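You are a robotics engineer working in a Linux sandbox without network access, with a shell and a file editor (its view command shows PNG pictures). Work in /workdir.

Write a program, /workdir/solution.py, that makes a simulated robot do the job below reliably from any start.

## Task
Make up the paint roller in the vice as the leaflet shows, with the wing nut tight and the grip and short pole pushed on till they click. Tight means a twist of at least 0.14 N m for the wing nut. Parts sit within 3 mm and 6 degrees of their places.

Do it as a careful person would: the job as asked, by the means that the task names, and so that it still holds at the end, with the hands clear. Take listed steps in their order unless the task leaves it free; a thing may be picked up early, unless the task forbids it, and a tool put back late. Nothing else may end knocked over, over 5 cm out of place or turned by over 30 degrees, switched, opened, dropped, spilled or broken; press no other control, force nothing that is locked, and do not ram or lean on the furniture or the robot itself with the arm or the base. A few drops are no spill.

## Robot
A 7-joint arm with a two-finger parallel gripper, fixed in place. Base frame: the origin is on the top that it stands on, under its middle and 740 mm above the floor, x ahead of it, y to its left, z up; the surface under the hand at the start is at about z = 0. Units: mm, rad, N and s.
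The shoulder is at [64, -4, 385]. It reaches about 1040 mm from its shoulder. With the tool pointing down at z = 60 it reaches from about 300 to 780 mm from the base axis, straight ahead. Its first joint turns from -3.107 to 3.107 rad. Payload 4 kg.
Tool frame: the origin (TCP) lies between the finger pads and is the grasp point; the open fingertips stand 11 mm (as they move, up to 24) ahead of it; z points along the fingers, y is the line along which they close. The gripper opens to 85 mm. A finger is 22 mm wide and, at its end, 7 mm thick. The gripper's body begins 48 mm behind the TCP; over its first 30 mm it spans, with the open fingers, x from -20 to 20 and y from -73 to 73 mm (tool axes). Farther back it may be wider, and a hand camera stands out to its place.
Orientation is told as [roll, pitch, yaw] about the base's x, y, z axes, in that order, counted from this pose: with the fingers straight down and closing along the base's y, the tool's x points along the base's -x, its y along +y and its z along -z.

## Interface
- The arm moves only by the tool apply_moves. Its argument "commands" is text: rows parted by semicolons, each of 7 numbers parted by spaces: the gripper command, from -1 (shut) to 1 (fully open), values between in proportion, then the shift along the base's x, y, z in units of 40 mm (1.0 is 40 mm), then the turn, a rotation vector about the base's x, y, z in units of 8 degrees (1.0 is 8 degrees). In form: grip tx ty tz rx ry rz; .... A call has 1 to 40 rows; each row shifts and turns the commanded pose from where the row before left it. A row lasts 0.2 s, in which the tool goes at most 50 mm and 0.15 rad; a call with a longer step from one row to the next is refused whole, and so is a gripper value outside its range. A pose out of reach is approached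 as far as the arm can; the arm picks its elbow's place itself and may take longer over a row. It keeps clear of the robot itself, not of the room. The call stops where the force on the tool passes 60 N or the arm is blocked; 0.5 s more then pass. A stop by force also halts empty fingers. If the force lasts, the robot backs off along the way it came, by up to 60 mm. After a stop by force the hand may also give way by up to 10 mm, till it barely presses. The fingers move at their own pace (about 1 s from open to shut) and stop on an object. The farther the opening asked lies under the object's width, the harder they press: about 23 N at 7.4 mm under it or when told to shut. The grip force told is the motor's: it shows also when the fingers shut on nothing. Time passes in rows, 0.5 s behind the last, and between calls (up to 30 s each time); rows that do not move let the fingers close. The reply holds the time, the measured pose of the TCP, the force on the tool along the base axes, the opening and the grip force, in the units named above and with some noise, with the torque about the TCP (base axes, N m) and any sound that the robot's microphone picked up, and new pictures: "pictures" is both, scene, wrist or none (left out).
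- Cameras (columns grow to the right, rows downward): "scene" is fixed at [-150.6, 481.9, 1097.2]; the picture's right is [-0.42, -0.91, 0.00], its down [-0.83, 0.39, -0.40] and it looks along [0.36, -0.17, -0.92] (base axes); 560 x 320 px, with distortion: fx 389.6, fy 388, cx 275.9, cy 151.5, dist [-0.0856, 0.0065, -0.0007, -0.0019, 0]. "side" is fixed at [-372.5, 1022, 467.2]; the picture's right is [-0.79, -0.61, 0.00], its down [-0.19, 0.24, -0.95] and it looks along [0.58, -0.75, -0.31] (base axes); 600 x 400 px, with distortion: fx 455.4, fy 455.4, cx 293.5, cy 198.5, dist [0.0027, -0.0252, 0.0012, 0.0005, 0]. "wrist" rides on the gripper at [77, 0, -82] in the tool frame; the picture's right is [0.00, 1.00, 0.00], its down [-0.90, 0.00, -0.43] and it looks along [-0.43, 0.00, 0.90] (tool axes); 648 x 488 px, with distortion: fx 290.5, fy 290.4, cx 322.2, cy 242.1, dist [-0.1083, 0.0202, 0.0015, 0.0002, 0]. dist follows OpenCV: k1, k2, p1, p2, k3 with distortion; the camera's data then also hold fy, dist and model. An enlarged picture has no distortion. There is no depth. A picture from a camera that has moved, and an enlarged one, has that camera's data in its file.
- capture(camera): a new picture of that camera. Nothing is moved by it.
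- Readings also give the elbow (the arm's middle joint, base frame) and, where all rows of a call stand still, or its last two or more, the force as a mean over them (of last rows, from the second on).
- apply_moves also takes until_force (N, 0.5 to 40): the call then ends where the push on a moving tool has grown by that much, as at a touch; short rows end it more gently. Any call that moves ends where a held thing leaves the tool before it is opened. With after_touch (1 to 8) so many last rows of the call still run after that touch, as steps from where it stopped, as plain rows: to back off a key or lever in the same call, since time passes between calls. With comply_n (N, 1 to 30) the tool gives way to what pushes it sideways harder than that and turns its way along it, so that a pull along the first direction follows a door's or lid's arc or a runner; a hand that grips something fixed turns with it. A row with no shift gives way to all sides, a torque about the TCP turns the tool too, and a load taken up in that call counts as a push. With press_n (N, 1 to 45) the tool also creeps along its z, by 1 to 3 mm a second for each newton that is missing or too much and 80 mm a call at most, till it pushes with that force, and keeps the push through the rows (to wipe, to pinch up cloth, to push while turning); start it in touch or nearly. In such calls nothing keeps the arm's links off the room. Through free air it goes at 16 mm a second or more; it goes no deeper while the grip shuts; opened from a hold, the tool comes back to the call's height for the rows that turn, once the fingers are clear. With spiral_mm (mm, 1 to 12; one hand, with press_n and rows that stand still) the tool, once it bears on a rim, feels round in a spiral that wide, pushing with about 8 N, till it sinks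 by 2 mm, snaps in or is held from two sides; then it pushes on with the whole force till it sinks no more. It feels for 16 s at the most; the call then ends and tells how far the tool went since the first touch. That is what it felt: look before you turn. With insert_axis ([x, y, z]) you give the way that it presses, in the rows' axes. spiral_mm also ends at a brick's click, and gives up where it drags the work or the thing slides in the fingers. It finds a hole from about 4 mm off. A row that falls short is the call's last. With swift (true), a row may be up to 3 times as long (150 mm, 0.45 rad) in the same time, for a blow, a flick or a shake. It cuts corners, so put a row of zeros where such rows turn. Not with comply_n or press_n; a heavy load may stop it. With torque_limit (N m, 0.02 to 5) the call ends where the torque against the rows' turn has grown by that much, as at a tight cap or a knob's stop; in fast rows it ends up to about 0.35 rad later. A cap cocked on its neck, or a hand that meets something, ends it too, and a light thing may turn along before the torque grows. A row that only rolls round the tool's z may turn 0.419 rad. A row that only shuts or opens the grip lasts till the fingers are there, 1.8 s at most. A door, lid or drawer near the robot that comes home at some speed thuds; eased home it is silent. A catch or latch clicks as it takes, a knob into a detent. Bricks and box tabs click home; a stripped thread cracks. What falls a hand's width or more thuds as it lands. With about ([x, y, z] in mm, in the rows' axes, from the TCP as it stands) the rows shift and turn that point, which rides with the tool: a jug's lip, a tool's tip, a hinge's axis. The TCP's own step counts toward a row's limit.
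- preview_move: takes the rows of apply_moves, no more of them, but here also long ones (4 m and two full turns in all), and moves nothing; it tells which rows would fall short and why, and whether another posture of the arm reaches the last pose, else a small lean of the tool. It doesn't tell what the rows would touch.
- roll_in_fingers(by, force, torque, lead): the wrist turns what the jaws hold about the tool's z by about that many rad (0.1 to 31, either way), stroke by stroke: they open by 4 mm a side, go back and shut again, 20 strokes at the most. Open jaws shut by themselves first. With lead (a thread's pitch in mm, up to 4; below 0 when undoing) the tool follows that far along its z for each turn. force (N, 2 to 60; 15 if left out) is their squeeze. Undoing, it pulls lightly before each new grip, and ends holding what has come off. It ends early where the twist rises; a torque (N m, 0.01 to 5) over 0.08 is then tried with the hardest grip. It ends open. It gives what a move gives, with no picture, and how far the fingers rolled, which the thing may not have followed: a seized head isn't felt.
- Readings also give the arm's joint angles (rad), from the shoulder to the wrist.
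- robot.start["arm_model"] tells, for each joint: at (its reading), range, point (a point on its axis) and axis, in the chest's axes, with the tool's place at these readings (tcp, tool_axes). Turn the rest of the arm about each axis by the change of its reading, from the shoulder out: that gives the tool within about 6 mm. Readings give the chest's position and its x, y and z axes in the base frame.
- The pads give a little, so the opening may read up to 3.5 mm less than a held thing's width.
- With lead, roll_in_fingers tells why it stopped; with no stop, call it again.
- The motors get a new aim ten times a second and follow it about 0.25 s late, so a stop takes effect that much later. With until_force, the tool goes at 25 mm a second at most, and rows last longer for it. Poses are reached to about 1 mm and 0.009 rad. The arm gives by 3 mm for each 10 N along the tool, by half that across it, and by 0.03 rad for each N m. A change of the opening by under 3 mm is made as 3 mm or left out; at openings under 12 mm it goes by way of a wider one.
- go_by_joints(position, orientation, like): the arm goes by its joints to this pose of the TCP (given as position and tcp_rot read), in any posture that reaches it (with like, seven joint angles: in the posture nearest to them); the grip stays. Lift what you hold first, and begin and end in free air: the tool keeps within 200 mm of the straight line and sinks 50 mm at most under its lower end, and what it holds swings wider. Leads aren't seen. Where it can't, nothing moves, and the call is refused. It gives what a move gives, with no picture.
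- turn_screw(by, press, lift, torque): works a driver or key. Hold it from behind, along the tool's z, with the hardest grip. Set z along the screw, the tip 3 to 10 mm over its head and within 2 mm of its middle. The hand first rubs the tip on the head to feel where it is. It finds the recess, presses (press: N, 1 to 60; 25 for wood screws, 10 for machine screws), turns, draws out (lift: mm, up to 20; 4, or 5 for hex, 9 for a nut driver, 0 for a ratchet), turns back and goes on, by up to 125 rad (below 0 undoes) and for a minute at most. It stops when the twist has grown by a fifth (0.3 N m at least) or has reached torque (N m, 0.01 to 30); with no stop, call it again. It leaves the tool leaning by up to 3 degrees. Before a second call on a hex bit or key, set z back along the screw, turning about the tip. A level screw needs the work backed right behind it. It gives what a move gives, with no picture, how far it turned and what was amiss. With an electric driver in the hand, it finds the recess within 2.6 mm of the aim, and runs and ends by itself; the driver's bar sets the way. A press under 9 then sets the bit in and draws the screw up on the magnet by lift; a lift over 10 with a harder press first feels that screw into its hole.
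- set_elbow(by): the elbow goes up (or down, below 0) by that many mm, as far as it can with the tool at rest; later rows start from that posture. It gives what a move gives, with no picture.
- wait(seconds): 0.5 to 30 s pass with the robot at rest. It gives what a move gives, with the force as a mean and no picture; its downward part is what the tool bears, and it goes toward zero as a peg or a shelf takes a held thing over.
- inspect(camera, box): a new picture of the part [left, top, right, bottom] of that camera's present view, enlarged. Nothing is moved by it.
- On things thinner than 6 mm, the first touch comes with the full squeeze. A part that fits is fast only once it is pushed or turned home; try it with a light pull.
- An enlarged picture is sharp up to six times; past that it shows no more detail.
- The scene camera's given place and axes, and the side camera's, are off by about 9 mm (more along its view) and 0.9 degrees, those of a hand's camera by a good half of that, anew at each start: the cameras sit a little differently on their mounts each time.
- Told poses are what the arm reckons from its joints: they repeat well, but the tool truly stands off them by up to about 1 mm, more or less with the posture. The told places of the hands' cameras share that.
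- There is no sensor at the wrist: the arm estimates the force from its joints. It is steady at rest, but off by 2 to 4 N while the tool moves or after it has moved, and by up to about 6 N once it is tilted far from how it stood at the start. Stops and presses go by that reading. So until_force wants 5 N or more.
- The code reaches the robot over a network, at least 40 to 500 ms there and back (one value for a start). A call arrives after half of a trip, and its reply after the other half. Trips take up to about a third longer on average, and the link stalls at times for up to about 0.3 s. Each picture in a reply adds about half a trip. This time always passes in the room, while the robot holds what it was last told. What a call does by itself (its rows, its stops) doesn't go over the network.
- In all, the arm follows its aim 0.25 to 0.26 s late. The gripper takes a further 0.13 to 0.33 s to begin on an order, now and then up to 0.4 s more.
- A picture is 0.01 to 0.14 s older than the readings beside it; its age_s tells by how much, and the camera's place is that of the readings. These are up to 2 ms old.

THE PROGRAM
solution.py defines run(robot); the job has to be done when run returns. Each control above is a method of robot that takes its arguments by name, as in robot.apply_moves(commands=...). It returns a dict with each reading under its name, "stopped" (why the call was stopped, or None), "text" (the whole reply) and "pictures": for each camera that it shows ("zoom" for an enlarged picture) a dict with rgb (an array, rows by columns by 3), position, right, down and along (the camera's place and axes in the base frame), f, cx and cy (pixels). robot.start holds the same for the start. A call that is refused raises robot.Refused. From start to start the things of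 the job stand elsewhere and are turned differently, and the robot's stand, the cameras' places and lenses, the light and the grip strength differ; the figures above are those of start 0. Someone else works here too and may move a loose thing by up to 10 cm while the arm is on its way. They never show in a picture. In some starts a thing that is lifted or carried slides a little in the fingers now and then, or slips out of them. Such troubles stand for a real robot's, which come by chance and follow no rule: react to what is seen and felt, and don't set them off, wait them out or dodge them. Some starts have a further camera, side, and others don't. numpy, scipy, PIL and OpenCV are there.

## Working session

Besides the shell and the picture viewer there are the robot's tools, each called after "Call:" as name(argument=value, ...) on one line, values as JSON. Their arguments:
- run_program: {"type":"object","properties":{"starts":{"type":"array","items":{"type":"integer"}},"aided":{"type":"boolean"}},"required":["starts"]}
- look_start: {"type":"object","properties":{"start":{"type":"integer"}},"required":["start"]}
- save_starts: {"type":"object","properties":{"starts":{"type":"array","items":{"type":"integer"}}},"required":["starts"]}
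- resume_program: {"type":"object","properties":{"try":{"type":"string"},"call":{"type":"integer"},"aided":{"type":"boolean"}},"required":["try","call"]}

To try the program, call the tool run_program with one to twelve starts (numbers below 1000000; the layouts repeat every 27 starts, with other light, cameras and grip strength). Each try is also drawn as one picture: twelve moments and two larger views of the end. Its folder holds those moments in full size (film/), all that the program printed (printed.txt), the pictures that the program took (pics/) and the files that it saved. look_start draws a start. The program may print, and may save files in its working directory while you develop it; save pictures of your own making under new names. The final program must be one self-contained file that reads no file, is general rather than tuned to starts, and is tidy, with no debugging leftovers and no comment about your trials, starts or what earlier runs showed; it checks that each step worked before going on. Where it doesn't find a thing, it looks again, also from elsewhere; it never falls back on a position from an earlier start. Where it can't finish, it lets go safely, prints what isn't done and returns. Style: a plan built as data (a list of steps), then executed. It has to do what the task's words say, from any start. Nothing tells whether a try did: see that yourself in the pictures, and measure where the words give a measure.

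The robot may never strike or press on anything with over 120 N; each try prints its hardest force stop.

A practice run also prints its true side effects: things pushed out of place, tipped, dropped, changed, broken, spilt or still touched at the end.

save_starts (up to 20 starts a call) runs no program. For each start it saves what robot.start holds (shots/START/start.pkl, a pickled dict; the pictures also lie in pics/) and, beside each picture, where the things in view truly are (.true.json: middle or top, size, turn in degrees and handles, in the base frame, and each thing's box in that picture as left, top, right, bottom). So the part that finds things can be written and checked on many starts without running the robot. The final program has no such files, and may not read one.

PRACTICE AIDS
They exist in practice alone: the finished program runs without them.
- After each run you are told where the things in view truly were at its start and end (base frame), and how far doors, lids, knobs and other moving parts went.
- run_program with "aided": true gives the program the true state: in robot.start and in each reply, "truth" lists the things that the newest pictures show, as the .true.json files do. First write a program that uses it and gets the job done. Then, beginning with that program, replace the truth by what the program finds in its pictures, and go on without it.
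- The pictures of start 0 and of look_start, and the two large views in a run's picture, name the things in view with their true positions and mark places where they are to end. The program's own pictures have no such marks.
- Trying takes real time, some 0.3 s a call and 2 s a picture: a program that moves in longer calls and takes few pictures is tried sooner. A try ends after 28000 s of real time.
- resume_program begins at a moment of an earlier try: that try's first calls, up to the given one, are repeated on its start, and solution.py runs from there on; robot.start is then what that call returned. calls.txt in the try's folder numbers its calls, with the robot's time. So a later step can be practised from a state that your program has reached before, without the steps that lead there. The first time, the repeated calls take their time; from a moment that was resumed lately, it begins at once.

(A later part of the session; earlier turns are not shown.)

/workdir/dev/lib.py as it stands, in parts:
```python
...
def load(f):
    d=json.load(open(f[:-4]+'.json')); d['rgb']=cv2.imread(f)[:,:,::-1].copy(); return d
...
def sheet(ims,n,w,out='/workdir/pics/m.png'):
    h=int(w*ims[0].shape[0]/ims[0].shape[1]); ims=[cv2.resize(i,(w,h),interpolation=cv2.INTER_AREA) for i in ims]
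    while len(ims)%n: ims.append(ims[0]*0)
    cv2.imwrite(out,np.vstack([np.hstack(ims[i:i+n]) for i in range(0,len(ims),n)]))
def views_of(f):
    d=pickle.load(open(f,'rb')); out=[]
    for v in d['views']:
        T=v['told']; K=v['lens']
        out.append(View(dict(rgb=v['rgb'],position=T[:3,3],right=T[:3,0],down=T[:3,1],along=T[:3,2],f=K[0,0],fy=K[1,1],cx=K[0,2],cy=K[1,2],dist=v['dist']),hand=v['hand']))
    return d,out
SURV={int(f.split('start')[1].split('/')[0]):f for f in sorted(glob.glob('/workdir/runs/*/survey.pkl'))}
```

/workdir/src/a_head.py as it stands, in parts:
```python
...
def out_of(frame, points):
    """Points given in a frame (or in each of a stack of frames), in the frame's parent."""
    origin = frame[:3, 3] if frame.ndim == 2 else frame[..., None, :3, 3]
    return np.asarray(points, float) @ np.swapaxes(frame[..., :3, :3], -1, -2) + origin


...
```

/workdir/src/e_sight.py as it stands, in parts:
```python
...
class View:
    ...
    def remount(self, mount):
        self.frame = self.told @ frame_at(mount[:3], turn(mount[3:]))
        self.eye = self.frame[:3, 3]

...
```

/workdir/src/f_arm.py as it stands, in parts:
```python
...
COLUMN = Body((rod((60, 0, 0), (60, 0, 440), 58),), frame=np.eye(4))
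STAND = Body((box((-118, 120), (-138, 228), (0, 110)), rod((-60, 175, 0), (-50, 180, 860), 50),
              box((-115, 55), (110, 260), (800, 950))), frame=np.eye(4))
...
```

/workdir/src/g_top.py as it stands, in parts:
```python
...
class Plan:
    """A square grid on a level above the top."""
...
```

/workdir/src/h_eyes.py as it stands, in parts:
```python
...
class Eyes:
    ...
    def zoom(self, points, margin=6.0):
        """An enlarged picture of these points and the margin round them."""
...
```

```bash
cd /workdir && cat src/f_arm.py src/g_top.py src/h_eyes.py
```

```text
# ---------------------------------------------------------------- the arm

ROOMY = 25.0
JOINT_WEIGHTS = vec(1.5, 1.5, 1, 1, 0.7, 0.7, 0.4)
COLUMN = Body((rod((60, 0, 0), (60, 0, 440), 58),), frame=np.eye(4))
STAND = Body((box((-118, 120), (-138, 228), (0, 110)), rod((-60, 175, 0), (-50, 180, 860), 50),
              box((-115, 55), (110, 260), (800, 950))), frame=np.eye(4))


def gaps(points, radii, bodies):
    """For each set of balls (n x m x 3, with m radii): the least gap to the bodies, ROOMY at most."""
    least = np.full(len(points), ROOMY)
    for group in (radii < 12, radii >= 12):
        if group.any():
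            chosen = points[:, group]
            for body in bodies:
                distance = body.distance(chosen.reshape(-1, 3), ROOMY + radii[group].max())
                least = np.minimum(least, (distance.reshape(chosen.shape[:2]) - radii[group]).min(1))
    return least


def skin(body):
    """Points all over a body, as balls without size."""
    eyes = out_of(body.frame, [5000 * heading(angle) for angle in around(3)])
    coarse = replace(body, step=9.0)
    return np.insert(np.unique(np.concatenate([coarse.edges(eye)[0] for eye in eyes]).round(1), axis=0), 3, 0, 1)


class Arm:
    """Moves the arm, clear of the bodies in `things` (name: body)."""

    def __init__(self, robot, things):
        self.robot, self.things, self.kinematics = robot, things, Kinematics(robot.start)
        self.reply, self.opening, self.load = robot.start, 85.0, None
        self.aim = self.measured

    @property
    def measured(self):
        return frame_at(self.reply["position"], Rotation.from_euler("xyz", self.reply["tcp_rot"]).as_matrix() @ TOOL_DOWN)

    @property
    def joints(self):
        return np.array(self.reply["joint angles"], float)

    @property
    def width(self):
        return float(self.reply["grip_width"])

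    @property
    def force(self):
        return np.array(self.reply.get("mean force", self.reply["contact_force"]), float)

    def bodies(self, skip=()):
        return [COLUMN, STAND] + [body for name, body in self.things.items() if name not in skip]

    def balls(self):
        """The hand as it is now, with what it holds, in the tool's frame."""
        return np.r_[hand_balls(self.width), skin(self.load)] if self.load else hand_balls(self.width)

    def hand_gap(self, frames, balls, skip=()):
        """The gap left round balls that ride on the tool, at each frame; below 0 where they hit the top."""
        points = out_of(frames, balls[:, :3])
        above = (points[..., 2] - balls[:, 3]).min(1)
        return np.where(above < -0.2, above, gaps(points, balls[:, 3], self.bodies(skip)))

    def link_gap(self, q):
        """The gap left round the links, for each posture."""
        points, _, tool = self.kinematics.chain(q)
        shoulder, elbow, wrist = points[:, 1], points[:, 3], points[:, 5]
        upper = np.linspace(shoulder, elbow, 9, axis=1)[:, 2:]
        lower = np.concatenate([np.linspace(elbow, wrist, 7, axis=1),
                                np.linspace(wrist, tool[:, :3, 3], 7, axis=1)[:, 1:4]], 1)
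        hand = out_of(tool, [(0, 0, -10), (30, 0, -80)])
        folded = length(hand[:, :, None] - upper[:, None]).min((1, 2)) - 135
        return np.min([gaps(upper, np.full(7, 64.0), self.bodies()[1:]), folded, lower[..., 2].min(1) - 60,
                       gaps(lower, np.r_[np.full(7, 58.0), 52, 50, 48], self.bodies())], 0)

    def posture_for(self, way):
        """The best posture in which to begin a way of straight moves, and its cost; None if there is none."""
        swivel = np.tile([0, 0.3, -0.3, 0.6, -0.6, 0.9, -0.9, 1.25, -1.25], 2)
        first, good = self.kinematics.solve(way[0], swivel, np.repeat([1, -1], 9))
        good &= self.kinematics.room(first) > 0.08
        if not good.any():
            return None
        track, cost, good = [first[good]], np.abs(swivel[good]), good[good]
        for start, end in zip(way, way[1:]):
            for frame in between(start, end, 35, 0.2):
                q, reached = self.kinematics.follow(track[-1], frame)
                good &= reached & (np.abs(q - track[-1]).max(1) < 0.45)
                track.append(q)
        track = np.array(track)
        room = self.kinematics.room(track).min(0)
        gap = self.link_gap(track.reshape(-1, 7)).reshape(len(track), -1).min(0)
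        good &= (room > 0.08) & (gap > 0) & (track[..., 3].min(0) > 0.3)
        cost += (0.25 * length((track[0] - self.joints) * JOINT_WEIGHTS) + 4 * np.maximum(0.3 - room, 0)
                 + 1 - gap / ROOMY)
        best = np.argmin(np.where(good, cost, np.inf))
        return (track[0, best], cost[best]) if good[best] else None

    def choose(self, options, slack=1.0):
        """Of options (cost, way, what), the cheapest that the arm can follow: (posture, way, what), or None."""
        best, least = None, np.inf
        for cost, way, what in sorted(options, key=lambda option: option[0]):
            if cost + slack >= least:
                break
            found = self.posture_for(way)
            if found and cost + found[1] < least:
                best, least = (found[0], way, what), cost + found[1]
        return best

    def path_to(self, goal):
        """Postures from here to the goal with free straight joint moves between them."""
        kinematics, balls, ends = self.kinematics, self.balls(), np.array([self.joints, goal])
        end_tools = kinematics.chain(ends)[2]
        end_gaps = np.minimum(self.hand_gap(end_tools, balls), self.link_gap(ends) + 10)

        def free(q):
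            tool = kinematics.chain(q)[2]
            apart = length(tool[:, None, :3, 3] - end_tools[:, :3, 3])
            needed = np.minimum((end_gaps - 3 + 0.15 * apart).min(1), 18)
            lowest = (out_of(tool, balls[:, :3])[..., 2] - balls[:, 3]).min(1)
            return (np.minimum(np.minimum(self.hand_gap(tool, balls), self.link_gap(q) + 10), lowest) > needed)

        rng = np.random.default_rng(0)
        raised = [kinematics.follow(ends, shifted(end_tools, rise * UP - back * end_tools[:, :3, 2]), 8)[0]
                  for rise, back in itertools.product((0, 60, 150, 280), (0, 60, 140))][1:]
        middles = ends[0] + rng.random((120, 1)) * (ends[1] - ends[0])
        middles += rng.normal(size=(120, 7)) * rng.random((120, 1)) * 0.7 - vec(0, 0.3, 0, 0.2, 0, 0, 0)
        nodes = np.concatenate(raised + [middles])
        nodes = np.r_[ends, nodes[(kinematics.room(nodes) > 0.06) & free(nodes)]]
        costs, checked = length((nodes[:, None] - nodes) * JOINT_WEIGHTS) + 0.2, set()
        for _ in range(600):
            total, before = dijkstra(costs, indices=1, return_predecessors=True)
            if not np.isfinite(total[0]):
                break
            path = [0]
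            while path[-1] != 1:
                path.append(before[path[-1]])
            for a, b in set(zip(path, path[1:])) - checked:
                if not free(np.linspace(nodes[a], nodes[b], int(costs[a, b] / 0.035))[1:-1]).all():
                    costs[a, b] = costs[b, a] = np.inf
                    break
                checked.add((a, b))
            else:
                return nodes[path]
        raise Failed("there is no free way for the arm")

    def travel(self, posture, frame):
        """Go through free air to this posture, with the tool at this frame."""
        path = self.path_to(posture)
        for start, end in zip(path, path[1:]):
            for q in np.linspace(start, end, 2 + int(np.abs((end - start) * JOINT_WEIGHTS).max() / 0.7))[1:]:
                self.aim = frame if np.allclose(q, posture) else self.kinematics.chain(q[None])[2][0]
                angles = Rotation.from_matrix(self.aim[:3, :3] @ TOOL_DOWN).as_euler("xyz")
                self.call("go_by_joints", position=self.aim[:3, 3].tolist(), orientation=angles.tolist(), like=q.tolist())
                self.expect_arrival()

    def call(self, control, **arguments):
        try:
            self.reply = getattr(self.robot, control)(**arguments)
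        except self.robot.Refused as refusal:
            self.aim = self.measured
            raise Failed(f"the robot refused a move: {refusal}") from None
        if self.reply["stopped"] or "out of reach" in self.reply["text"] or "press_n" in arguments:
            self.aim = self.measured

    def expect_arrival(self):
        if self.reply["stopped"] or "out of reach" in self.reply["text"]:
            raise Failed(f"a move ended early: {self.reply['stopped'] or 'out of reach'}")

    def rows(self, frames, rest=1, **options):
        """Lead the tool through these frames, one a row, and rest; tells whether nothing stopped it."""
        grip, rows = self.opening / 42.5 - 1, []
        for frame in [*frames, *[frames[-1] if len(frames) else self.aim] * rest]:
            shift, twist = frame[:3, 3] - self.aim[:3, 3], turn_between(self.aim[:3, :3], frame[:3, :3])
            rows.append(" ".join(f"{value:.5f}" for value in (grip, *shift / 40, *np.degrees(twist) / 8)))
            self.aim = frame
        for first in range(0, len(rows), 40):
            self.call("apply_moves", commands="; ".join(rows[first:first + 40]), **options)
            if self.reply["stopped"] or "out of reach" in self.reply["text"]:
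                return False
        return True

    def move(self, frame, step=15.0):
        """Go straight to a frame."""
        self.rows(between(self.aim, frame, step, 0.1))
        self.expect_arrival()

    def feel(self, frame, force, step=4.0):
        """Go straight toward a frame till the push grows by this force; tells whether it got there."""
        return self.rows(between(self.aim, frame, step, 0.05), 2, until_force=force)

    def set_opening(self, opening):
        self.opening = float(np.clip(opening, 0, 85))
        self.rows([])
        self.rows([], 2)


# ---------------------------------------------------------------- the bench top, as several pictures show it

class Plan:
    """A square grid on a level above the top."""

    def __init__(self, middle, half, cell, height):
        self.cell, self.corner = cell, vec(middle[0] - half, middle[1] - half, height)
        cells = np.arange(int(2 * half / cell))
        self.points = self.place(np.stack(np.meshgrid(cells, cells), -1))

    def place(self, cells):
        return self.corner + np.insert(np.asarray(cells, float), 2, 0, -1) * self.cell

    def lay(self, view, image, bodies):
        """An image of the view laid on the grid, and the cells that the view shows from above."""
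        coarse = self.points[2::5, 2::5]
        shown = view.shows(coarse.reshape(-1, 3), bodies).reshape(coarse.shape[:2])
        shown &= unit(view.eye - coarse)[..., 2] > 0.6
        shown = cv2.resize(shown.astype(np.float32), self.points.shape[:2]) > 0.99
        return view.sample(image, view.project(self.points)), shown


def off_wood(tones, shown):
    """How far the colour of each cell is from that of most cells."""
    return length(tones[..., 1:] - np.median(tones[shown][:, 1:], 0))


def grain_matches(views, middle, bodies, reach):
    """Marks in the top that two views show: the views' numbers and the rays, in the cameras' axes."""
    plan, half, layers, matches = Plan(middle, 400, 1.25, 0), 8, [], []
    for view in views:
        tones, shown = plan.lay(view, view.tones, bodies)
        wood = shown & (off_wood(cv2.blur(tones, (9, 9)), shown) < 0.12)
        grain = cv2.GaussianBlur(tones[..., 0], (0, 0), 0.8) - cv2.GaussianBlur(tones[..., 0], (0, 0), 3)
        inner = np.pad(cv2.erode(wood.astype(np.uint8), np.ones((19, 19)))[40:-40, 40:-40], 40)
        layers.append((grain, inner))
    for first, (grain, inner) in enumerate(layers):
        marks = cv2.goodFeaturesToTrack(grain, 70, 0.01, 12, mask=inner, blockSize=7)
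        for (x, y), second in itertools.product([] if marks is None else marks[:, 0].astype(int), range(len(views))):
            if second == first or not layers[second][1][y, x]:
                continue
            wide = half + reach
            likeness = cv2.matchTemplate(layers[second][0][y - wide:y + wide + 1, x - wide:x + wide + 1],
                                         grain[y - half:y + half + 1, x - half:x + half + 1], cv2.TM_CCOEFF_NORMED)
            _, best, _, (column, row) = cv2.minMaxLoc(likeness)
            if best < 0.7 or min(column, row) == 0 or max(column, row) == 2 * reach:
                continue
            peak = likeness[row - 1:row + 2, column - 1:column + 2].astype(float)
            mixed = (peak[0, 0] + peak[2, 2] - peak[0, 2] - peak[2, 0]) / 4
            curve = [[np.diff(peak[1], 2)[0], mixed], [mixed, np.diff(peak[:, 1], 2)[0]]]
            if np.linalg.eigvalsh(curve)[1] < -0.03:
                fine = np.linalg.solve(curve, [peak[1, 0] - peak[1, 2], peak[0, 1] - peak[2, 1]]) / 2
                there = plan.place(vec(x + column, y + row) - reach + fine)
                matches.append((first, second, unit(into(views[first].frame, plan.place((x, y)))),
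                                unit(into(views[second].frame, there))))
    if len(matches) < 40:
        raise Failed("the pictures of the top have too little in common")
    return map(np.array, zip(*matches))


def calibrate(views, middle, bodies):
    """How the hand's camera sits on its mount: so that all views agree on the marks in the top."""
    told, scale, values = np.array([view.told for view in views]), vec(1, 1, 1, 2e-3, 2e-3, 2e-3), np.zeros(6)

    def misses(values):
        mount, slack = values[:6] * scale, values[6:].reshape(-1, 6) * scale * 0.3
        frames = told @ frame_at(mount[:3], turn(mount[3:]))
        frames = frames @ frame_at(slack[:, :3], turn(slack[:, 3:])) if len(slack) else frames
        rays = (frames[first, :3, :3] @ first_rays[..., None])[..., 0]
        marks = frames[first, :3, 3] - rays * frames[first, 2:3, 3] / rays[:, 2:]
        seen = (unit(marks - frames[second, :3, 3])[:, None] @ frames[second, :3, :3])[:, 0]
        return np.r_[500 * (seen - second_rays).ravel(), 0.03 * values[:6], 0.7 * values[6:]]

    for reach, tolerances in ((18, (4.0, 1.0)), (3, (0.4,))):
        first, second, first_rays, second_rays = grain_matches(views, middle, bodies, reach)
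        for tolerance in tolerances:
            guess = np.r_[values[:6], np.zeros(6 * len(views) * (tolerance < 1))]
            values = least_squares(misses, guess, loss="cauchy", f_scale=tolerance).x
        for view in views:
            view.remount(values[:6] * scale)
    return values[:6] * scale


# ---------------------------------------------------------------- looking with the hand's camera

SIGHT = turn(0.14 * Y)


class Eyes:
    """Takes the hand's camera to where it sees a place, and takes pictures."""

    def __init__(self, arm):
        self.arm, self.mount = arm, np.zeros(6)
        self.camera = inverse(arm.measured) @ View(arm.robot.start["pictures"]["wrist"]).told
        self.wide = View(arm.robot.start["pictures"]["wrist"])

    def view(self, reply, name):
        balls = hand_balls(self.arm.width)
        balls = balls[balls[:, 2] > -80]
        return View(reply["pictures"][name], self.mount, np.c_[out_of(self.arm.measured, balls[:, :3]), balls[:, 3] + 1])

    def picture(self):
        self.wide = self.view(self.arm.robot.capture(camera="wrist"), "wrist")
        return self.wide

    def zoom(self, points, margin=6.0):
        """An enlarged picture of these points and the margin round them."""
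        view = self.wide
        view.told = self.arm.measured @ self.camera
        view.remount(self.mount)
        size = vec(*view.rgb.shape[1::-1])
        pixels = np.clip(view.project(points), 0, size)
        low, high = pixels.min(0), pixels.max(0)
        border = margin * view.lens[0, 0] / length(points - view.eye).min()
        half = size / 2 * np.clip(((high - low + 2 * border) / size).max(), 1 / 6, 1)
        middle = np.clip((low + high) / 2, half, size - half)
        corners = np.r_[middle - half, middle + half].round().astype(int).tolist()
        return self.view(self.arm.robot.inspect(camera="wrist", box=corners), "zoom")

    def face(self, target, distance, tilt, side, azimuth=None, wanted=None, skip=()):
        """Look at the target from about this distance, tilt off the vertical and side; azimuth: the tool's own turn.

        wanted: points that no body but those in skip should hide."""
        arm, options = self.arm, []
        azimuths = around(8) + side if azimuth is None else azimuth + vec(0, 0.3, -0.3, 0.8, -0.8, np.pi)
        for farther, steeper, aside in itertools.product((0, 60, 140), (0, -0.25, 0.25), around(8)):
            toward = -UP * np.cos(tilt + steeper) - heading(side + aside) * np.sin(tilt + steeper)
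            eye = target - toward * (distance + farther)
            cost = farther / 80 + 4 * abs(steeper) + 3 * abs(wrap(aside)) * np.sin(tilt)
            if wanted is not None:
                cost += 10 * hidden(eye, wanted, arm.bodies(skip)).mean()
            for angle in azimuths:
                axes = axes_from(toward, heading(angle)) @ SIGHT
                turned = 0 if azimuth is None else 2 * abs(wrap(angle - azimuth))
                options.append((cost + turned, [frame_at(eye - axes @ self.camera[:3, 3], axes)], None))
        options.sort(key=lambda option: option[0])
        for first in range(0, len(options), 48):
            batch = options[first:first + 48]
            room = arm.hand_gap(np.array([way[0] for _, way, _ in batch]), arm.balls())
            found = arm.choose([option for option, gap in zip(batch, room) if gap > 20], 0.6)
            if found:
                arm.travel(found[0], found[1][0])
                return arm.rows([], 2)
        raise Failed("there is no place to look from")
```

```bash
cd /workdir && cat dev/lib.py dev/collect1.py dev/t9.py dev/t11.py dev/t12.py dev/lay.py; ls runs; nproc; free -g
```

```text
import sys,glob,json,pickle,time
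src=''.join(open(f).read() for f in sorted(glob.glob('/workdir/src/*.py')))
exec(compile(src,'all','exec'))
np.set_printoptions(precision=2,suppress=True,linewidth=200)
def load(f):
    d=json.load(open(f[:-4]+'.json')); d['rgb']=cv2.imread(f)[:,:,::-1].copy(); return d
def overlay(v,bodies,others=(),s=1):
    im=cv2.resize(v.rgb[:,:,::-1].copy(),None,fx=s,fy=s,interpolation=cv2.INTER_CUBIC)
    for b in bodies:
        p,d=b.edges(v.eye); sh=v.shows(p,[b,*others])
        for u in (v.project(p[sh])+.5)*s-.5: cv2.circle(im,(int(u[0]*16),int(u[1]*16)),20,(0,255,0),-1,cv2.LINE_AA,4)
    return im
def sheet(ims,n,w,out='/workdir/pics/m.png'):
    h=int(w*ims[0].shape[0]/ims[0].shape[1]); ims=[cv2.resize(i,(w,h),interpolation=cv2.INTER_AREA) for i in ims]
    while len(ims)%n: ims.append(ims[0]*0)
    cv2.imwrite(out,np.vstack([np.hstack(ims[i:i+n]) for i in range(0,len(ims),n)]))
def views_of(f):
    d=pickle.load(open(f,'rb')); out=[]
    for v in d['views']:
        T=v['told']; K=v['lens']
        out.append(View(dict(rgb=v['rgb'],position=T[:3,3],right=T[:3,0],down=T[:3,1],along=T[:3,2],f=K[0,0],fy=K[1,1],cx=K[0,2],cy=K[1,2],dist=v['dist']),hand=v['hand']))
    return d,out
SURV={int(f.split('start')[1].split('/')[0]):f for f in sorted(glob.glob('/workdir/runs/*/survey.pkl'))}

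import pickle,time
def blue_spot(views):
    votes = np.zeros((100, 100), np.float32)
    for view in views:
        blue = (view.tones[..., 1] < -0.05) & (view.tones[..., 1] + view.tones[..., 2] < -0.15)
        if blue.any():
            points = view.on_level(np.argwhere(blue)[:, ::-1], 15)
            areas = (length(points - view.eye) / view.lens[0, 0]) ** 2 * (length(points) < 850)
            votes += np.histogram2d(*points.T[:2], 100, [(-1000, 1000)] * 2, weights=areas)[0]
    cell = np.array(np.unravel_index(cv2.GaussianBlur(votes, (0, 0), 2).argmax(), votes.shape))
    near = np.argwhere(votes > 0)
    near = near[length(near - cell) < 4]
    weights = votes[tuple(near.T)]
    return (vec(*(np.average(near, 0, weights) * 20 - 990), 15) if weights.sum() > 1000 else None)

def run(robot):
    t0=time.time()
    things={'unknown':Body((box((-1500,1500),(-1500,1500),(0,270)),),frame=np.eye(4))}
    arm=Arm(robot,things); eyes=Eyes(arm)
    spot=blue_spot([View(p) for p in robot.start['pictures'].values()]); print(spot)
    eyes.face(spot,450,0.1,bearing(-spot))
    v=eyes.picture(); spot=blue_spot([v]); print(spot); z=eyes.zoom(spot[None],170)
    both=Body(VICE.solids+WIRE.solids,6.0)
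    res=[fit(both.at(frame_at(spot*[1,1,0],turn(a*UP))@frame_at((0,40,0))),[z],(15,15,8,0,0,.2),(14,10,7,5,3,2,1.5)) for a in around(24)]
    res.sort(key=lambda r:-r[1]); print([(round(s,2),round(np.degrees(bearing(b.frame[:,0])))) for b,s in res[:6]],res[0][0].frame[:3,3],time.time()-t0)
    B=res[0][0].frame; yaw=bearing(B[:,0]); views=[v,z]
    things['room']=Body((box((325,900),(-1500,1500),(0,1500)),box((-1500,900),(-1500,-710),(0,1500))),frame=B)
    for k,a in enumerate(around(10)):
        target=out_of(B,vec(20,20,0)+heading(a)*vec(50,200,0))
        eyes.face(target,480+50*(k%2),0.25,yaw+2*a,a+yaw); views.append(eyes.picture()); print(k,arm.reply['t'],arm.joints.round(2),round(time.time()-t0,1))
    pickle.dump(dict(B=B,views=[dict(rgb=v.rgb,told=v.told,lens=v.lens,dist=v.dist,hand=v.hand) for v in views],truth=arm.reply.get('truth')),open('survey.pkl','wb'))
exec(open('dev/lib.py').read())
out={}
for s,f in sorted(SURV.items()):
    d,V=views_of(f); B=d['B']; B[2,3]=0; t0=time.time()
    W=[V[0]]+V[2:]; bodies=[STAND,COLUMN]
    m=calibrate(W,out_of(B,(0,50,0)),bodies); t1=time.time()-t0
    n=len(list(grain_matches(W,out_of(B,(0,50,0)),bodies,3))[0])
    ms=[]
    for part in (W[0::2],W[1::2]):
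        for v in part: v.remount(np.zeros(6))
        try: h=calibrate(part,out_of(B,(0,50,0)),bodies); ms.append(np.r_[h[:3]-m[:3],np.degrees(h[3:]-m[3:])])
        except Failed as e: ms.append(str(e))
    for v in V: v.remount(m)
    b,sc=fit(Body(VICE.solids+WIRE.solids,6.0,B),V,(10,10,3,0,0,.05),(12,8,5,3,2,1))
    print(s,n,m[:3],np.degrees(m[3:]),round(t1,1),*ms,b.frame[:3,3],np.degrees(bearing(b.frame[:,0])).round(2),round(sc,2))
    out[s]=(m,b.frame)
pickle.dump(out,open('dev/cal.pkl','wb'))
exec(open('dev/t10.py').read().split("if __name__")[0])
CAM[:3,3]=(76.85,0,-81.3)
def pads(inner,lay,th,z0,z1,c,x=11):
    o=[(-x,z0),(x,z0),(x,z1-c),(x-c,z1),(c-x,z1),(-x,z1-c)]
    return Body(tuple(Slab(o,*sorted((k*a,k*b)),WING_PLANE) for k in (1,-1) for a,b in ((inner,inner+lay),(inner+lay,inner+th))),1.5,np.eye(4))
TV={s:toolview(s) for s in cal}
def ev(p,show=False):
  P=pads(*p); D=[]
  for s,v in TV.items():
    b,sc=fit(P,[v],(3,3,3,0,0,0),(4,2,1,.7)); D.append(np.r_[into(frame_at(axes=CAM[:3,:3]),b.frame[:3,3]),sc])
  if show: print(np.array(D).T)
  return np.mean(D,0)
p=np.array([42.5,1.5,6.5,-27.,10.,3,11]); best=ev(p)
for st in (.5,.25,.12):
  for rep in range(2):
    for i in range(1,7):
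      for sg in (1,-1):
        q=p.copy(); q[i]+=sg*st; r=ev(q)
        if r[3]>best[3]: p,best=q,r
  print(p,best)
ev(p,True)
fix=np.load('dev/fix0.npy')
for body,F,w,z in ((SPACER,(139,374,0),38,40),(LOWER_HUB,(117,487,0),41,42),(UPPER_HUB,(146,638,0),43,45)):
    for k in (f'{w:03d}_wrist',f'{z:03d}_zoom'):
        v=View(load(f'runs/004_start0/pics/{k}.png'),fix); b,s=fit(body.at(frame_at(F)),[v],(3,3,0,0,0,0),(3,2,1,.6,.6)); print(k,b.frame[:3,3],round(s,2),v.eye,v.frame[:3,0],v.lens[:2,2])
exec(open('dev/lib.py').read())
cal=pickle.load(open('dev/cal.pkl','rb'))
ims=[]
for s in (0,1,8,11,9,7):
    d,V=views_of(SURV[s]); m,B=cal[s]; W=[V[0]]+V[2:]
    plan=Plan(out_of(B,(0,0,0)),480,2.0,10); L=[]; O=[]
    for v in W:
        v.remount(m); t,sh=plan.lay(v,v.tones,[STAND,COLUMN]); rgb,_=plan.lay(v,v.rgb,[STAND,COLUMN])
        L.append(np.where(sh[...,None],rgb,np.nan)); 
        t=t-np.median(t[sh],0); O.append(np.where(sh[...,None],t,np.nan))
    im=np.nan_to_num(np.nanmedian(L,0)).astype(np.uint8)[::-1,:,::-1]
    o=np.nan_to_num(np.nanmedian(O,0)); c=np.clip(128+np.stack([o[...,2]*400,o[...,0]*40,o[...,1]*600],-1),0,255).astype(np.uint8)[::-1]
    ims+=[im,c]
sheet(ims,4,480)
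import json,glob,pickle,numpy as np
np.set_printoptions(precision=1,suppress=True,linewidth=200)
def things(s):
    T={}
    for f in glob.glob(f'shots/{s}/pics/*.true.json'):
        for t in json.load(open(f))['things']:
            T[t['name']+(str(t['tilt']) if 'hub' in t['name'] else '')]=t
    return T
def frame(T):
    g=np.array(T['roller grip']['centre'][:2]);p=np.array(T['short click pole']['centre'][:2])
    a=np.arctan2(*(p-g)[::-1])-np.arctan2(-153,205); a=np.radians(round(np.degrees(a)/5)*5)
    R=np.array([[np.cos(a),-np.sin(a)],[np.sin(a),np.cos(a)]]); return g-R@[-109,-192.5],R,a
if __name__=='__main__':
  for s in range(14):
    T=things(s); d=pickle.load(open(f'shots/{s}/start.pkl','rb'))
    if 'roller grip' not in T or 'short click pole' not in T: print(s,'?',list(T), d['position']); continue
    o,R,a=frame(T)
    print(s,'axle',o,np.degrees(a),'j1',R.T@(np.array([60,0])-o),'tcp',d['position'],{k.split()[-1]:[int(x) for x in R.T@(np.array(t['centre'][:2])-o)]+([int(t['yaw']-np.degrees(a))] if k in('wing nut','roller grip','short click pole','leaflet') else []) for k,t in T.items()})
002_start0
003_start0
004_start0
005_start0
006_start0
007_start0
008_start0
009_start0
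010_start0
011_start0
012_start0
013_start0
014_start0
015_start0
016_start0
017_start0
017_start1
018_start10
018_start11
018_start12
018_start13
018_start2
018_start3
018_start4
018_start5
018_start6
018_start7
018_start8
018_start9
2
               total        used        free      shared  buff/cache   available
Mem:               3           0           3           0           0           3
Swap:              0           0           0
```

View /workdir/start0/pics/000_side.png

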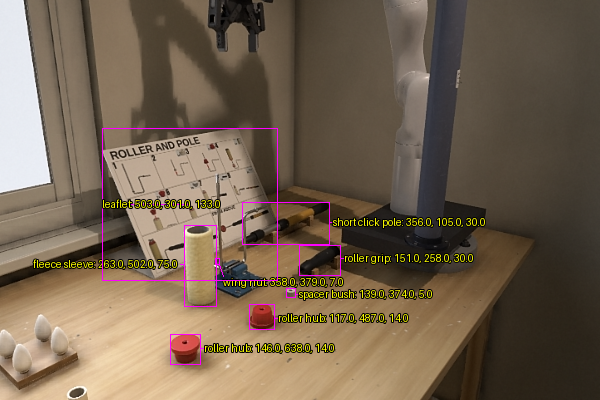

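```bash
cd /workdir && cat > dev/t13.py <<'E'
exec(open('dev/lib.py').read())
import sys
s=int(sys.argv[1])
d,V=views_of(SURV[s])
sheet([v.rgb[:,:,::-1] for v in V],4,480)
E
python3 dev/t13.py 0; python3 dev/lay.py; ls runs/004_start0/pics | head -100; cat dev/base0.py
```

```text
0 axle [260.  450.5] 0.0 j1 [-200.  -450.5] tcp [357.9, 284.8, 482.6] {'bush': [-121, -76], 'hub0': [-143, 36], 'sleeve': [3, 51], 'hub180': [-114, 187], 'nut': [98, -71, -168], 'grip': [-109, -192, -177], 'pole': [96, -345, -180], 'leaflet': [243, -149, -89]}
1 ? [] [393.0, 237.3, 430.9]
2 axle [310.  500.5] 0.0 j1 [-250.  -500.5] tcp [265.7, 360.5, 410.6] {'bush': [-242, -79], 'hub0': [-118, 14], 'sleeve': [103, 105], 'hub180': [-96, 208], 'nut': [-37, 129, 129], 'grip': [-109, -192, -177], 'pole': [96, -345, 180], 'leaflet': [248, -163, -87]}
3 axle [310.  500.5] 0.0 j1 [-250.  -500.5] tcp [487.3, 240.2, 405.8] {'bush': [-138, 29], 'hub0': [-140, 154], 'sleeve': [66, 37], 'hub180': [78, 210], 'nut': [69, -119, -11], 'grip': [-109, -192, -177], 'pole': [96, -345, -180], 'leaflet': [239, -161, -91]}
4 axle [360.   77.2] 45.0 j1 [-266.7  157.5] tcp [445.8, -310.9, 390.3] {'bush': [175, 95], 'hub0': [-194, 58], 'sleeve': [64, 61], 'hub180': [-70, 170], 'nut': [96, -116, -138], 'grip': [-109, -192, -177], 'pole': [96, -344, -180]}
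5 axle [310.  400.5] 0.0 j1 [-250.  -400.5] tcp [416.2, 184.6, 390.6] {'bush': [41, 146], 'hub0': [89, 78], 'sleeve': [-84, 57], 'hub180': [-12, 227], 'nut': [-12, 118, -88], 'grip': [-109, -192, -177], 'pole': [96, -345, -180], 'leaflet': [252, -112, -90]}
6 axle [210.  500.5] 0.0 j1 [-150.  -500.5] tcp [426.5, 227.4, 443.7] {'bush': [-176, 5], 'hub0': [-78, 187], 'sleeve': [146, 186], 'hub180': [-64, 105], 'nut': [-86, 35, 21], 'grip': [-109, -192, -177], 'pole': [96, -345, -180], 'leaflet': [230, -173, -90]}
7 axle [310.  400.5] 0.0 j1 [-250.  -400.5] tcp [512.6, 178.4, 442.9] {'bush': [-125, -26], 'hub0': [195, 233], 'sleeve': [96, 4], 'hub180': [94, 154], 'nut': [-6, 220, 126], 'grip': [-109, -192, -177], 'pole': [96, -345, 180], 'leaflet': [254, -166, -91]}
8 axle [310.  500.5] 0.0 j1 [-250.  -500.5] tcp [160.0, 431.0, 385.5] {'bush': [154, 167], 'hub0': [-75, 69], 'sleeve': [98, -99], 'hub180': [2, 145], 'nut': [-245, -22, -162], 'grip': [-109, -192, -177], 'pole': [96, -345, -180]}
9 axle [310.  200.5] 0.0 j1 [-250.  -200.5] tcp [451.3, -6.0, 421.0] {'bush': [130, 76], 'hub0': [4, 95], 'sleeve': [96, -102], 'hub180': [-61, 177], 'nut': [-32, 300, 83], 'grip': [-109, -192, -177], 'pole': [96, -345, -180], 'leaflet': [249, -179, -88]}
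10 axle [572.2 134. ] -45.0 j1 [-267.4 -457. ] tcp [447.2, 106.6, 424.2] {'bush': [-84, -47], 'hub0': [167, 88], 'sleeve': [-234, -15], 'hub180': [1, 88], 'nut': [-21, -165, 216], 'grip': [-108, -192, 183], 'pole': [96, -344, 180]}
11 ? [] [25.0, 440.5, 403.9]
12 ? [] [146.6, 436.0, 427.5]
13 axle [310.  400.5] 0.0 j1 [-250.  -400.5] tcp [449.9, 94.4, 477.9] {'bush': [-82, 38], 'hub0': [-98, -33], 'sleeve': [122, 239], 'hub180': [-39, 192], 'nut': [29, 124, -80], 'grip': [-109, -192, -177], 'pole': [96, -345, -180]}
000_scene.json
000_scene.png
000_side.json
000_side.png
000_wrist.json
000_wrist.png
001_wrist.json
001_wrist.png
002_wrist.json
002_wrist.png
003_wrist.json
003_wrist.png
006_wrist.json
006_wrist.png
007_zoom.json
007_zoom.png
008_wrist.json
008_wrist.png
010_zoom.json
010_zoom.png
011_wrist.json
011_wrist.png
012_zoom.json
012_zoom.png
015_wrist.json
015_wrist.png
016_zoom.json
016_zoom.png
017_zoom.json
017_zoom.png
018_wrist.json
018_wrist.png
020_zoom.json
020_zoom.png
021_zoom.json
021_zoom.png
024_wrist.json
024_wrist.png
026_zoom.json
026_zoom.png
028_wrist.json
028_wrist.png
030_zoom.json
030_zoom.png
031_wrist.json
031_wrist.png
032_zoom.json
032_zoom.png
035_wrist.json
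035_wrist.png
036_zoom.json
036_zoom.png
038_wrist.json
038_wrist.png
040_zoom.json
040_zoom.png
041_wrist.json
041_wrist.png
042_zoom.json
042_zoom.png
043_wrist.json
043_wrist.png
045_zoom.json
045_zoom.png
046_zoom.json
046_zoom.png
047_zoom.json
047_zoom.png
048_zoom.json
048_zoom.png
import numpy as np, cv2, pickle
from scipy.spatial.transform import Rotation as Ro
np.set_printoptions(precision=2,suppress=True,linewidth=200)
R0=np.diag([-1.,1,-1])
def rot(v): return Ro.from_rotvec(np.asarray(v,float)).as_matrix()
def rv(R): return Ro.from_matrix(R).as_rotvec()
def ori(yaw=0,pitch=0,roll=0):
    return rot([0,0,np.radians(yaw)])@rot([0,np.radians(pitch),0])@rot([np.radians(roll),0,0])@R0
def pose(r): return np.array(r['position'],float), Ro.from_euler('xyz',r['tcp_rot']).as_matrix()@R0
class A:
    def __init__(s,robot):
        s.r=robot; s.last=robot.start; s.p,s.R=pose(s.last); s.g=1.0; s.n=0
        if s.last['grip_width']<80: s.g=-1.0
    def show(s,r,tag=''):
        s.n+=1
        print(s.n,tag,'t',r.get('t'),'p',r.get('position'),'rot',r.get('tcp_rot'),'F',r.get('contact_force'),'T',r.get('wrist_torque'),'w',r.get('grip_width'),r.get('grasp_force'),'q',r.get('joint angles'),'STOP' if r['stopped'] else '',r['stopped'] or '')
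        ex=[l for l in r['text'].split('\n') if l.split(':')[0] not in ('joints allow a turn about the tool\'s z of','t','position','tcp_rot','contact_force','wrist_torque','grip_width','grasp_force','joint angles','elbow','chest position','chest axes')]
        if ex: print('    ',ex)
        if 'position' in r: s.last=r
        return r
    def rows(s,p,R,step,turn,hold):
        d=np.asarray(p,float)-s.p; w=rv(R@s.R.T)
        n=max(1,int(np.ceil(max(np.linalg.norm(d)/step,np.linalg.norm(w)/turn))))
        row='%.4f '%s.g+' '.join('%.5f'%x for x in list(d/n/40)+list(np.degrees(w)/n/8))
        return [row]*n+['%.4f 0 0 0 0 0 0'%s.g]*hold
    def go(s,p=None,R=None,g=None,step=30,turn=0.12,hold=1,tag='',**kw):
        p=s.p if p is None else np.asarray(p,float); R=s.R if R is None else R
        if g is not None: s.g=g
        rows=s.rows(p,R,step,turn,hold)
        for i in range(0,len(rows),40):
            k=dict(kw)
            if i+40<len(rows): k.pop('pictures',None)
            r=s.show(s.r.apply_moves(commands='; '.join(rows[i:i+40]),**k),tag+' go %s'%p)
            if r['stopped']: break
        if r['stopped'] or 'out of reach' in r['text'] or 'press_n' in kw or 'comply_n' in kw: s.p,s.R=pose(r)
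        else: s.p,s.R=p,R
        return r
    def by(s,d,**kw): return s.go(s.p+np.asarray(d,float),**kw)
    def sync(s): s.p,s.R=pose(s.last)
    def joints(s,p,R,like=None):
        kw={} if like is None else {'like':[float(x) for x in like]}
        r=s.show(s.r.go_by_joints(position=[float(x) for x in p],orientation=[float(x) for x in Ro.from_matrix(R@R0).as_euler('xyz')],**kw),'joints')
        s.p,s.R=np.asarray(p,float),R
        return r
    def zoom(s,cam,box):
        s.n+=1; return s.r.inspect(camera=cam,box=[int(x) for x in box])
    def cap(s,cam='wrist'):
        s.n+=1; return s.r.capture(camera=cam)
    def zoom_at(s,cam,P,half):
        if not hasattr(s,'cams'): s.cams={}
        if cam not in s.cams: s.cams[cam]=s.r.start.get('pictures',{}).get(cam) or s.cap(cam)['pictures'][cam]
        c=s.cams[cam] if cam!='wrist' else s.wristcam()
        v=np.asarray(P)-c['position']; z=v@c['along']; u=c['cx']+c['f']*(v@c['right'])/z; w=c['cy']+c['f']*(v@c['down'])/z
        H,W=s.cams[cam]['rgb'].shape[:2]
        h=half*c['f']/z; hh=h*H/W
        return s.zoom(cam,[max(0,u-h),max(0,w-hh),min(W,u+h),min(H,w+hh)])
    def wristcam(s):
        c=dict(s.cams['wrist']); a=np.radians(25.5)
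        c['position']=s.p+s.R@[76.7,0,-81.3]; c['along']=s.R@[-np.sin(a),0,np.cos(a)]; c['right']=s.R@[0,1,0]; c['down']=s.R@[-np.cos(a),0,-np.sin(a)]
        return c
    def view(s,P,dist,yaw,pitch=25.5,roll=0,**kw):
        R=ori(yaw,pitch,roll); a=np.radians(25.5)
        cam=np.asarray(P)-dist*R@[-np.sin(a),0,np.cos(a)]
        return s.go(cam-R@[76.7,0,-81.3],R,pictures='wrist',hold=2,**kw)
def thing(r,name,tilt=None):
    return [t for t in r['truth'] if t['name']==name and (tilt is None or t['tilt']==tilt)][0]
def op(w): return w/42.5-1
def tr(r,*names):
    for t in r.get('truth',[]):
        if any(n in t['name'] for n in names): print('    truth',t['name'],t['centre'],t['yaw'],t['tilt'],t['foot_top_z'])
def tool(z,x):
    z=np.asarray(z,float); z=z/np.linalg.norm(z); x=np.asarray(x,float); x=x-z*(x@z); x/=np.linalg.norm(x)
    return np.array([x,np.cross(z,x),z]).T
Z=np.array([0,0,1.])
```

View /workdir/pics/m.png

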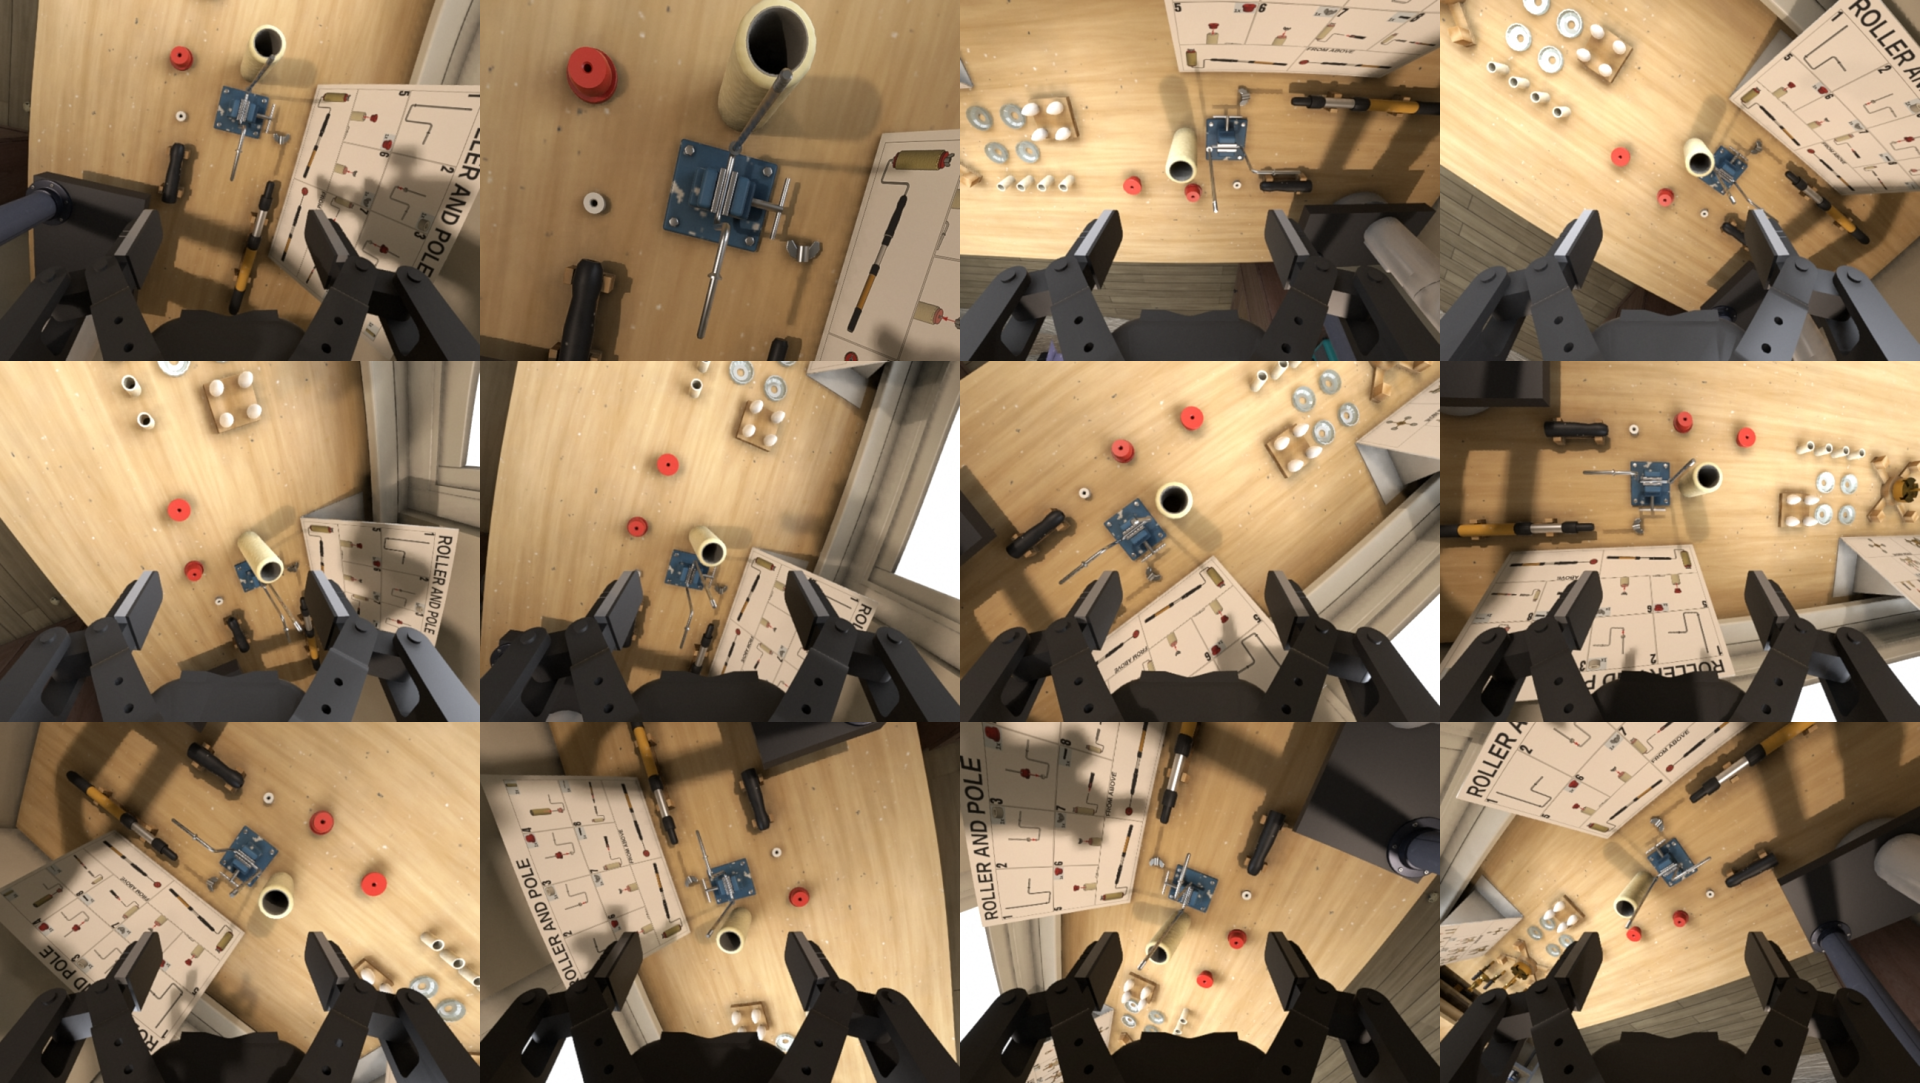

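```bash
cd /workdir && cat > dev/t14.py <<'E'
exec(open('dev/lib.py').read())
cal=pickle.load(open('dev/cal.pkl','rb'))
ims=[]
for s in (0,1,9,11,10,7):
    d,V=views_of(SURV[s]); m,B=cal[s]; W=[V[0]]+V[2:]
    plan=Plan((0,0,0),750,2.5,0); plan.points=out_of(B,plan.points); L=[]
    for v in W:
        v.remount(m); rgb,sh=plan.lay(v,v.rgb,[STAND,COLUMN])
        L.append(np.where(sh[...,None],rgb,np.nan)); 
    im=np.nan_to_num(np.nanmedian(L,0)).astype(np.uint8)[::-1,:,::-1].copy()
    for k in range(0,600,40):
        im[k+20,::3]=(0,255,0); im[::3,k+20]=(0,255,0)
    im[300]=255; im[:,300]=255
    ims+=[im]
sheet(ims,3,600)
E
python3 dev/t14.py 2>/dev/null; python3 - <<'E'
import cv2,numpy as np,glob
fs=sorted(glob.glob('/workdir/runs/004_start0/pics/*zoom.png'))
ims=[]
for f in fs:
    i=cv2.resize(cv2.imread(f),(400,300)); cv2.putText(i,f[-12:-9],(5,25),0,0.8,(0,255,0),2); ims.append(i)
while len(ims)%5: ims.append(ims[0]*0)
cv2.imwrite('/workdir/pics/m2.png',np.vstack([np.hstack(ims[i:i+5]) for i in range(0,len(ims),5)]))
E
```

```text
(no output)
```

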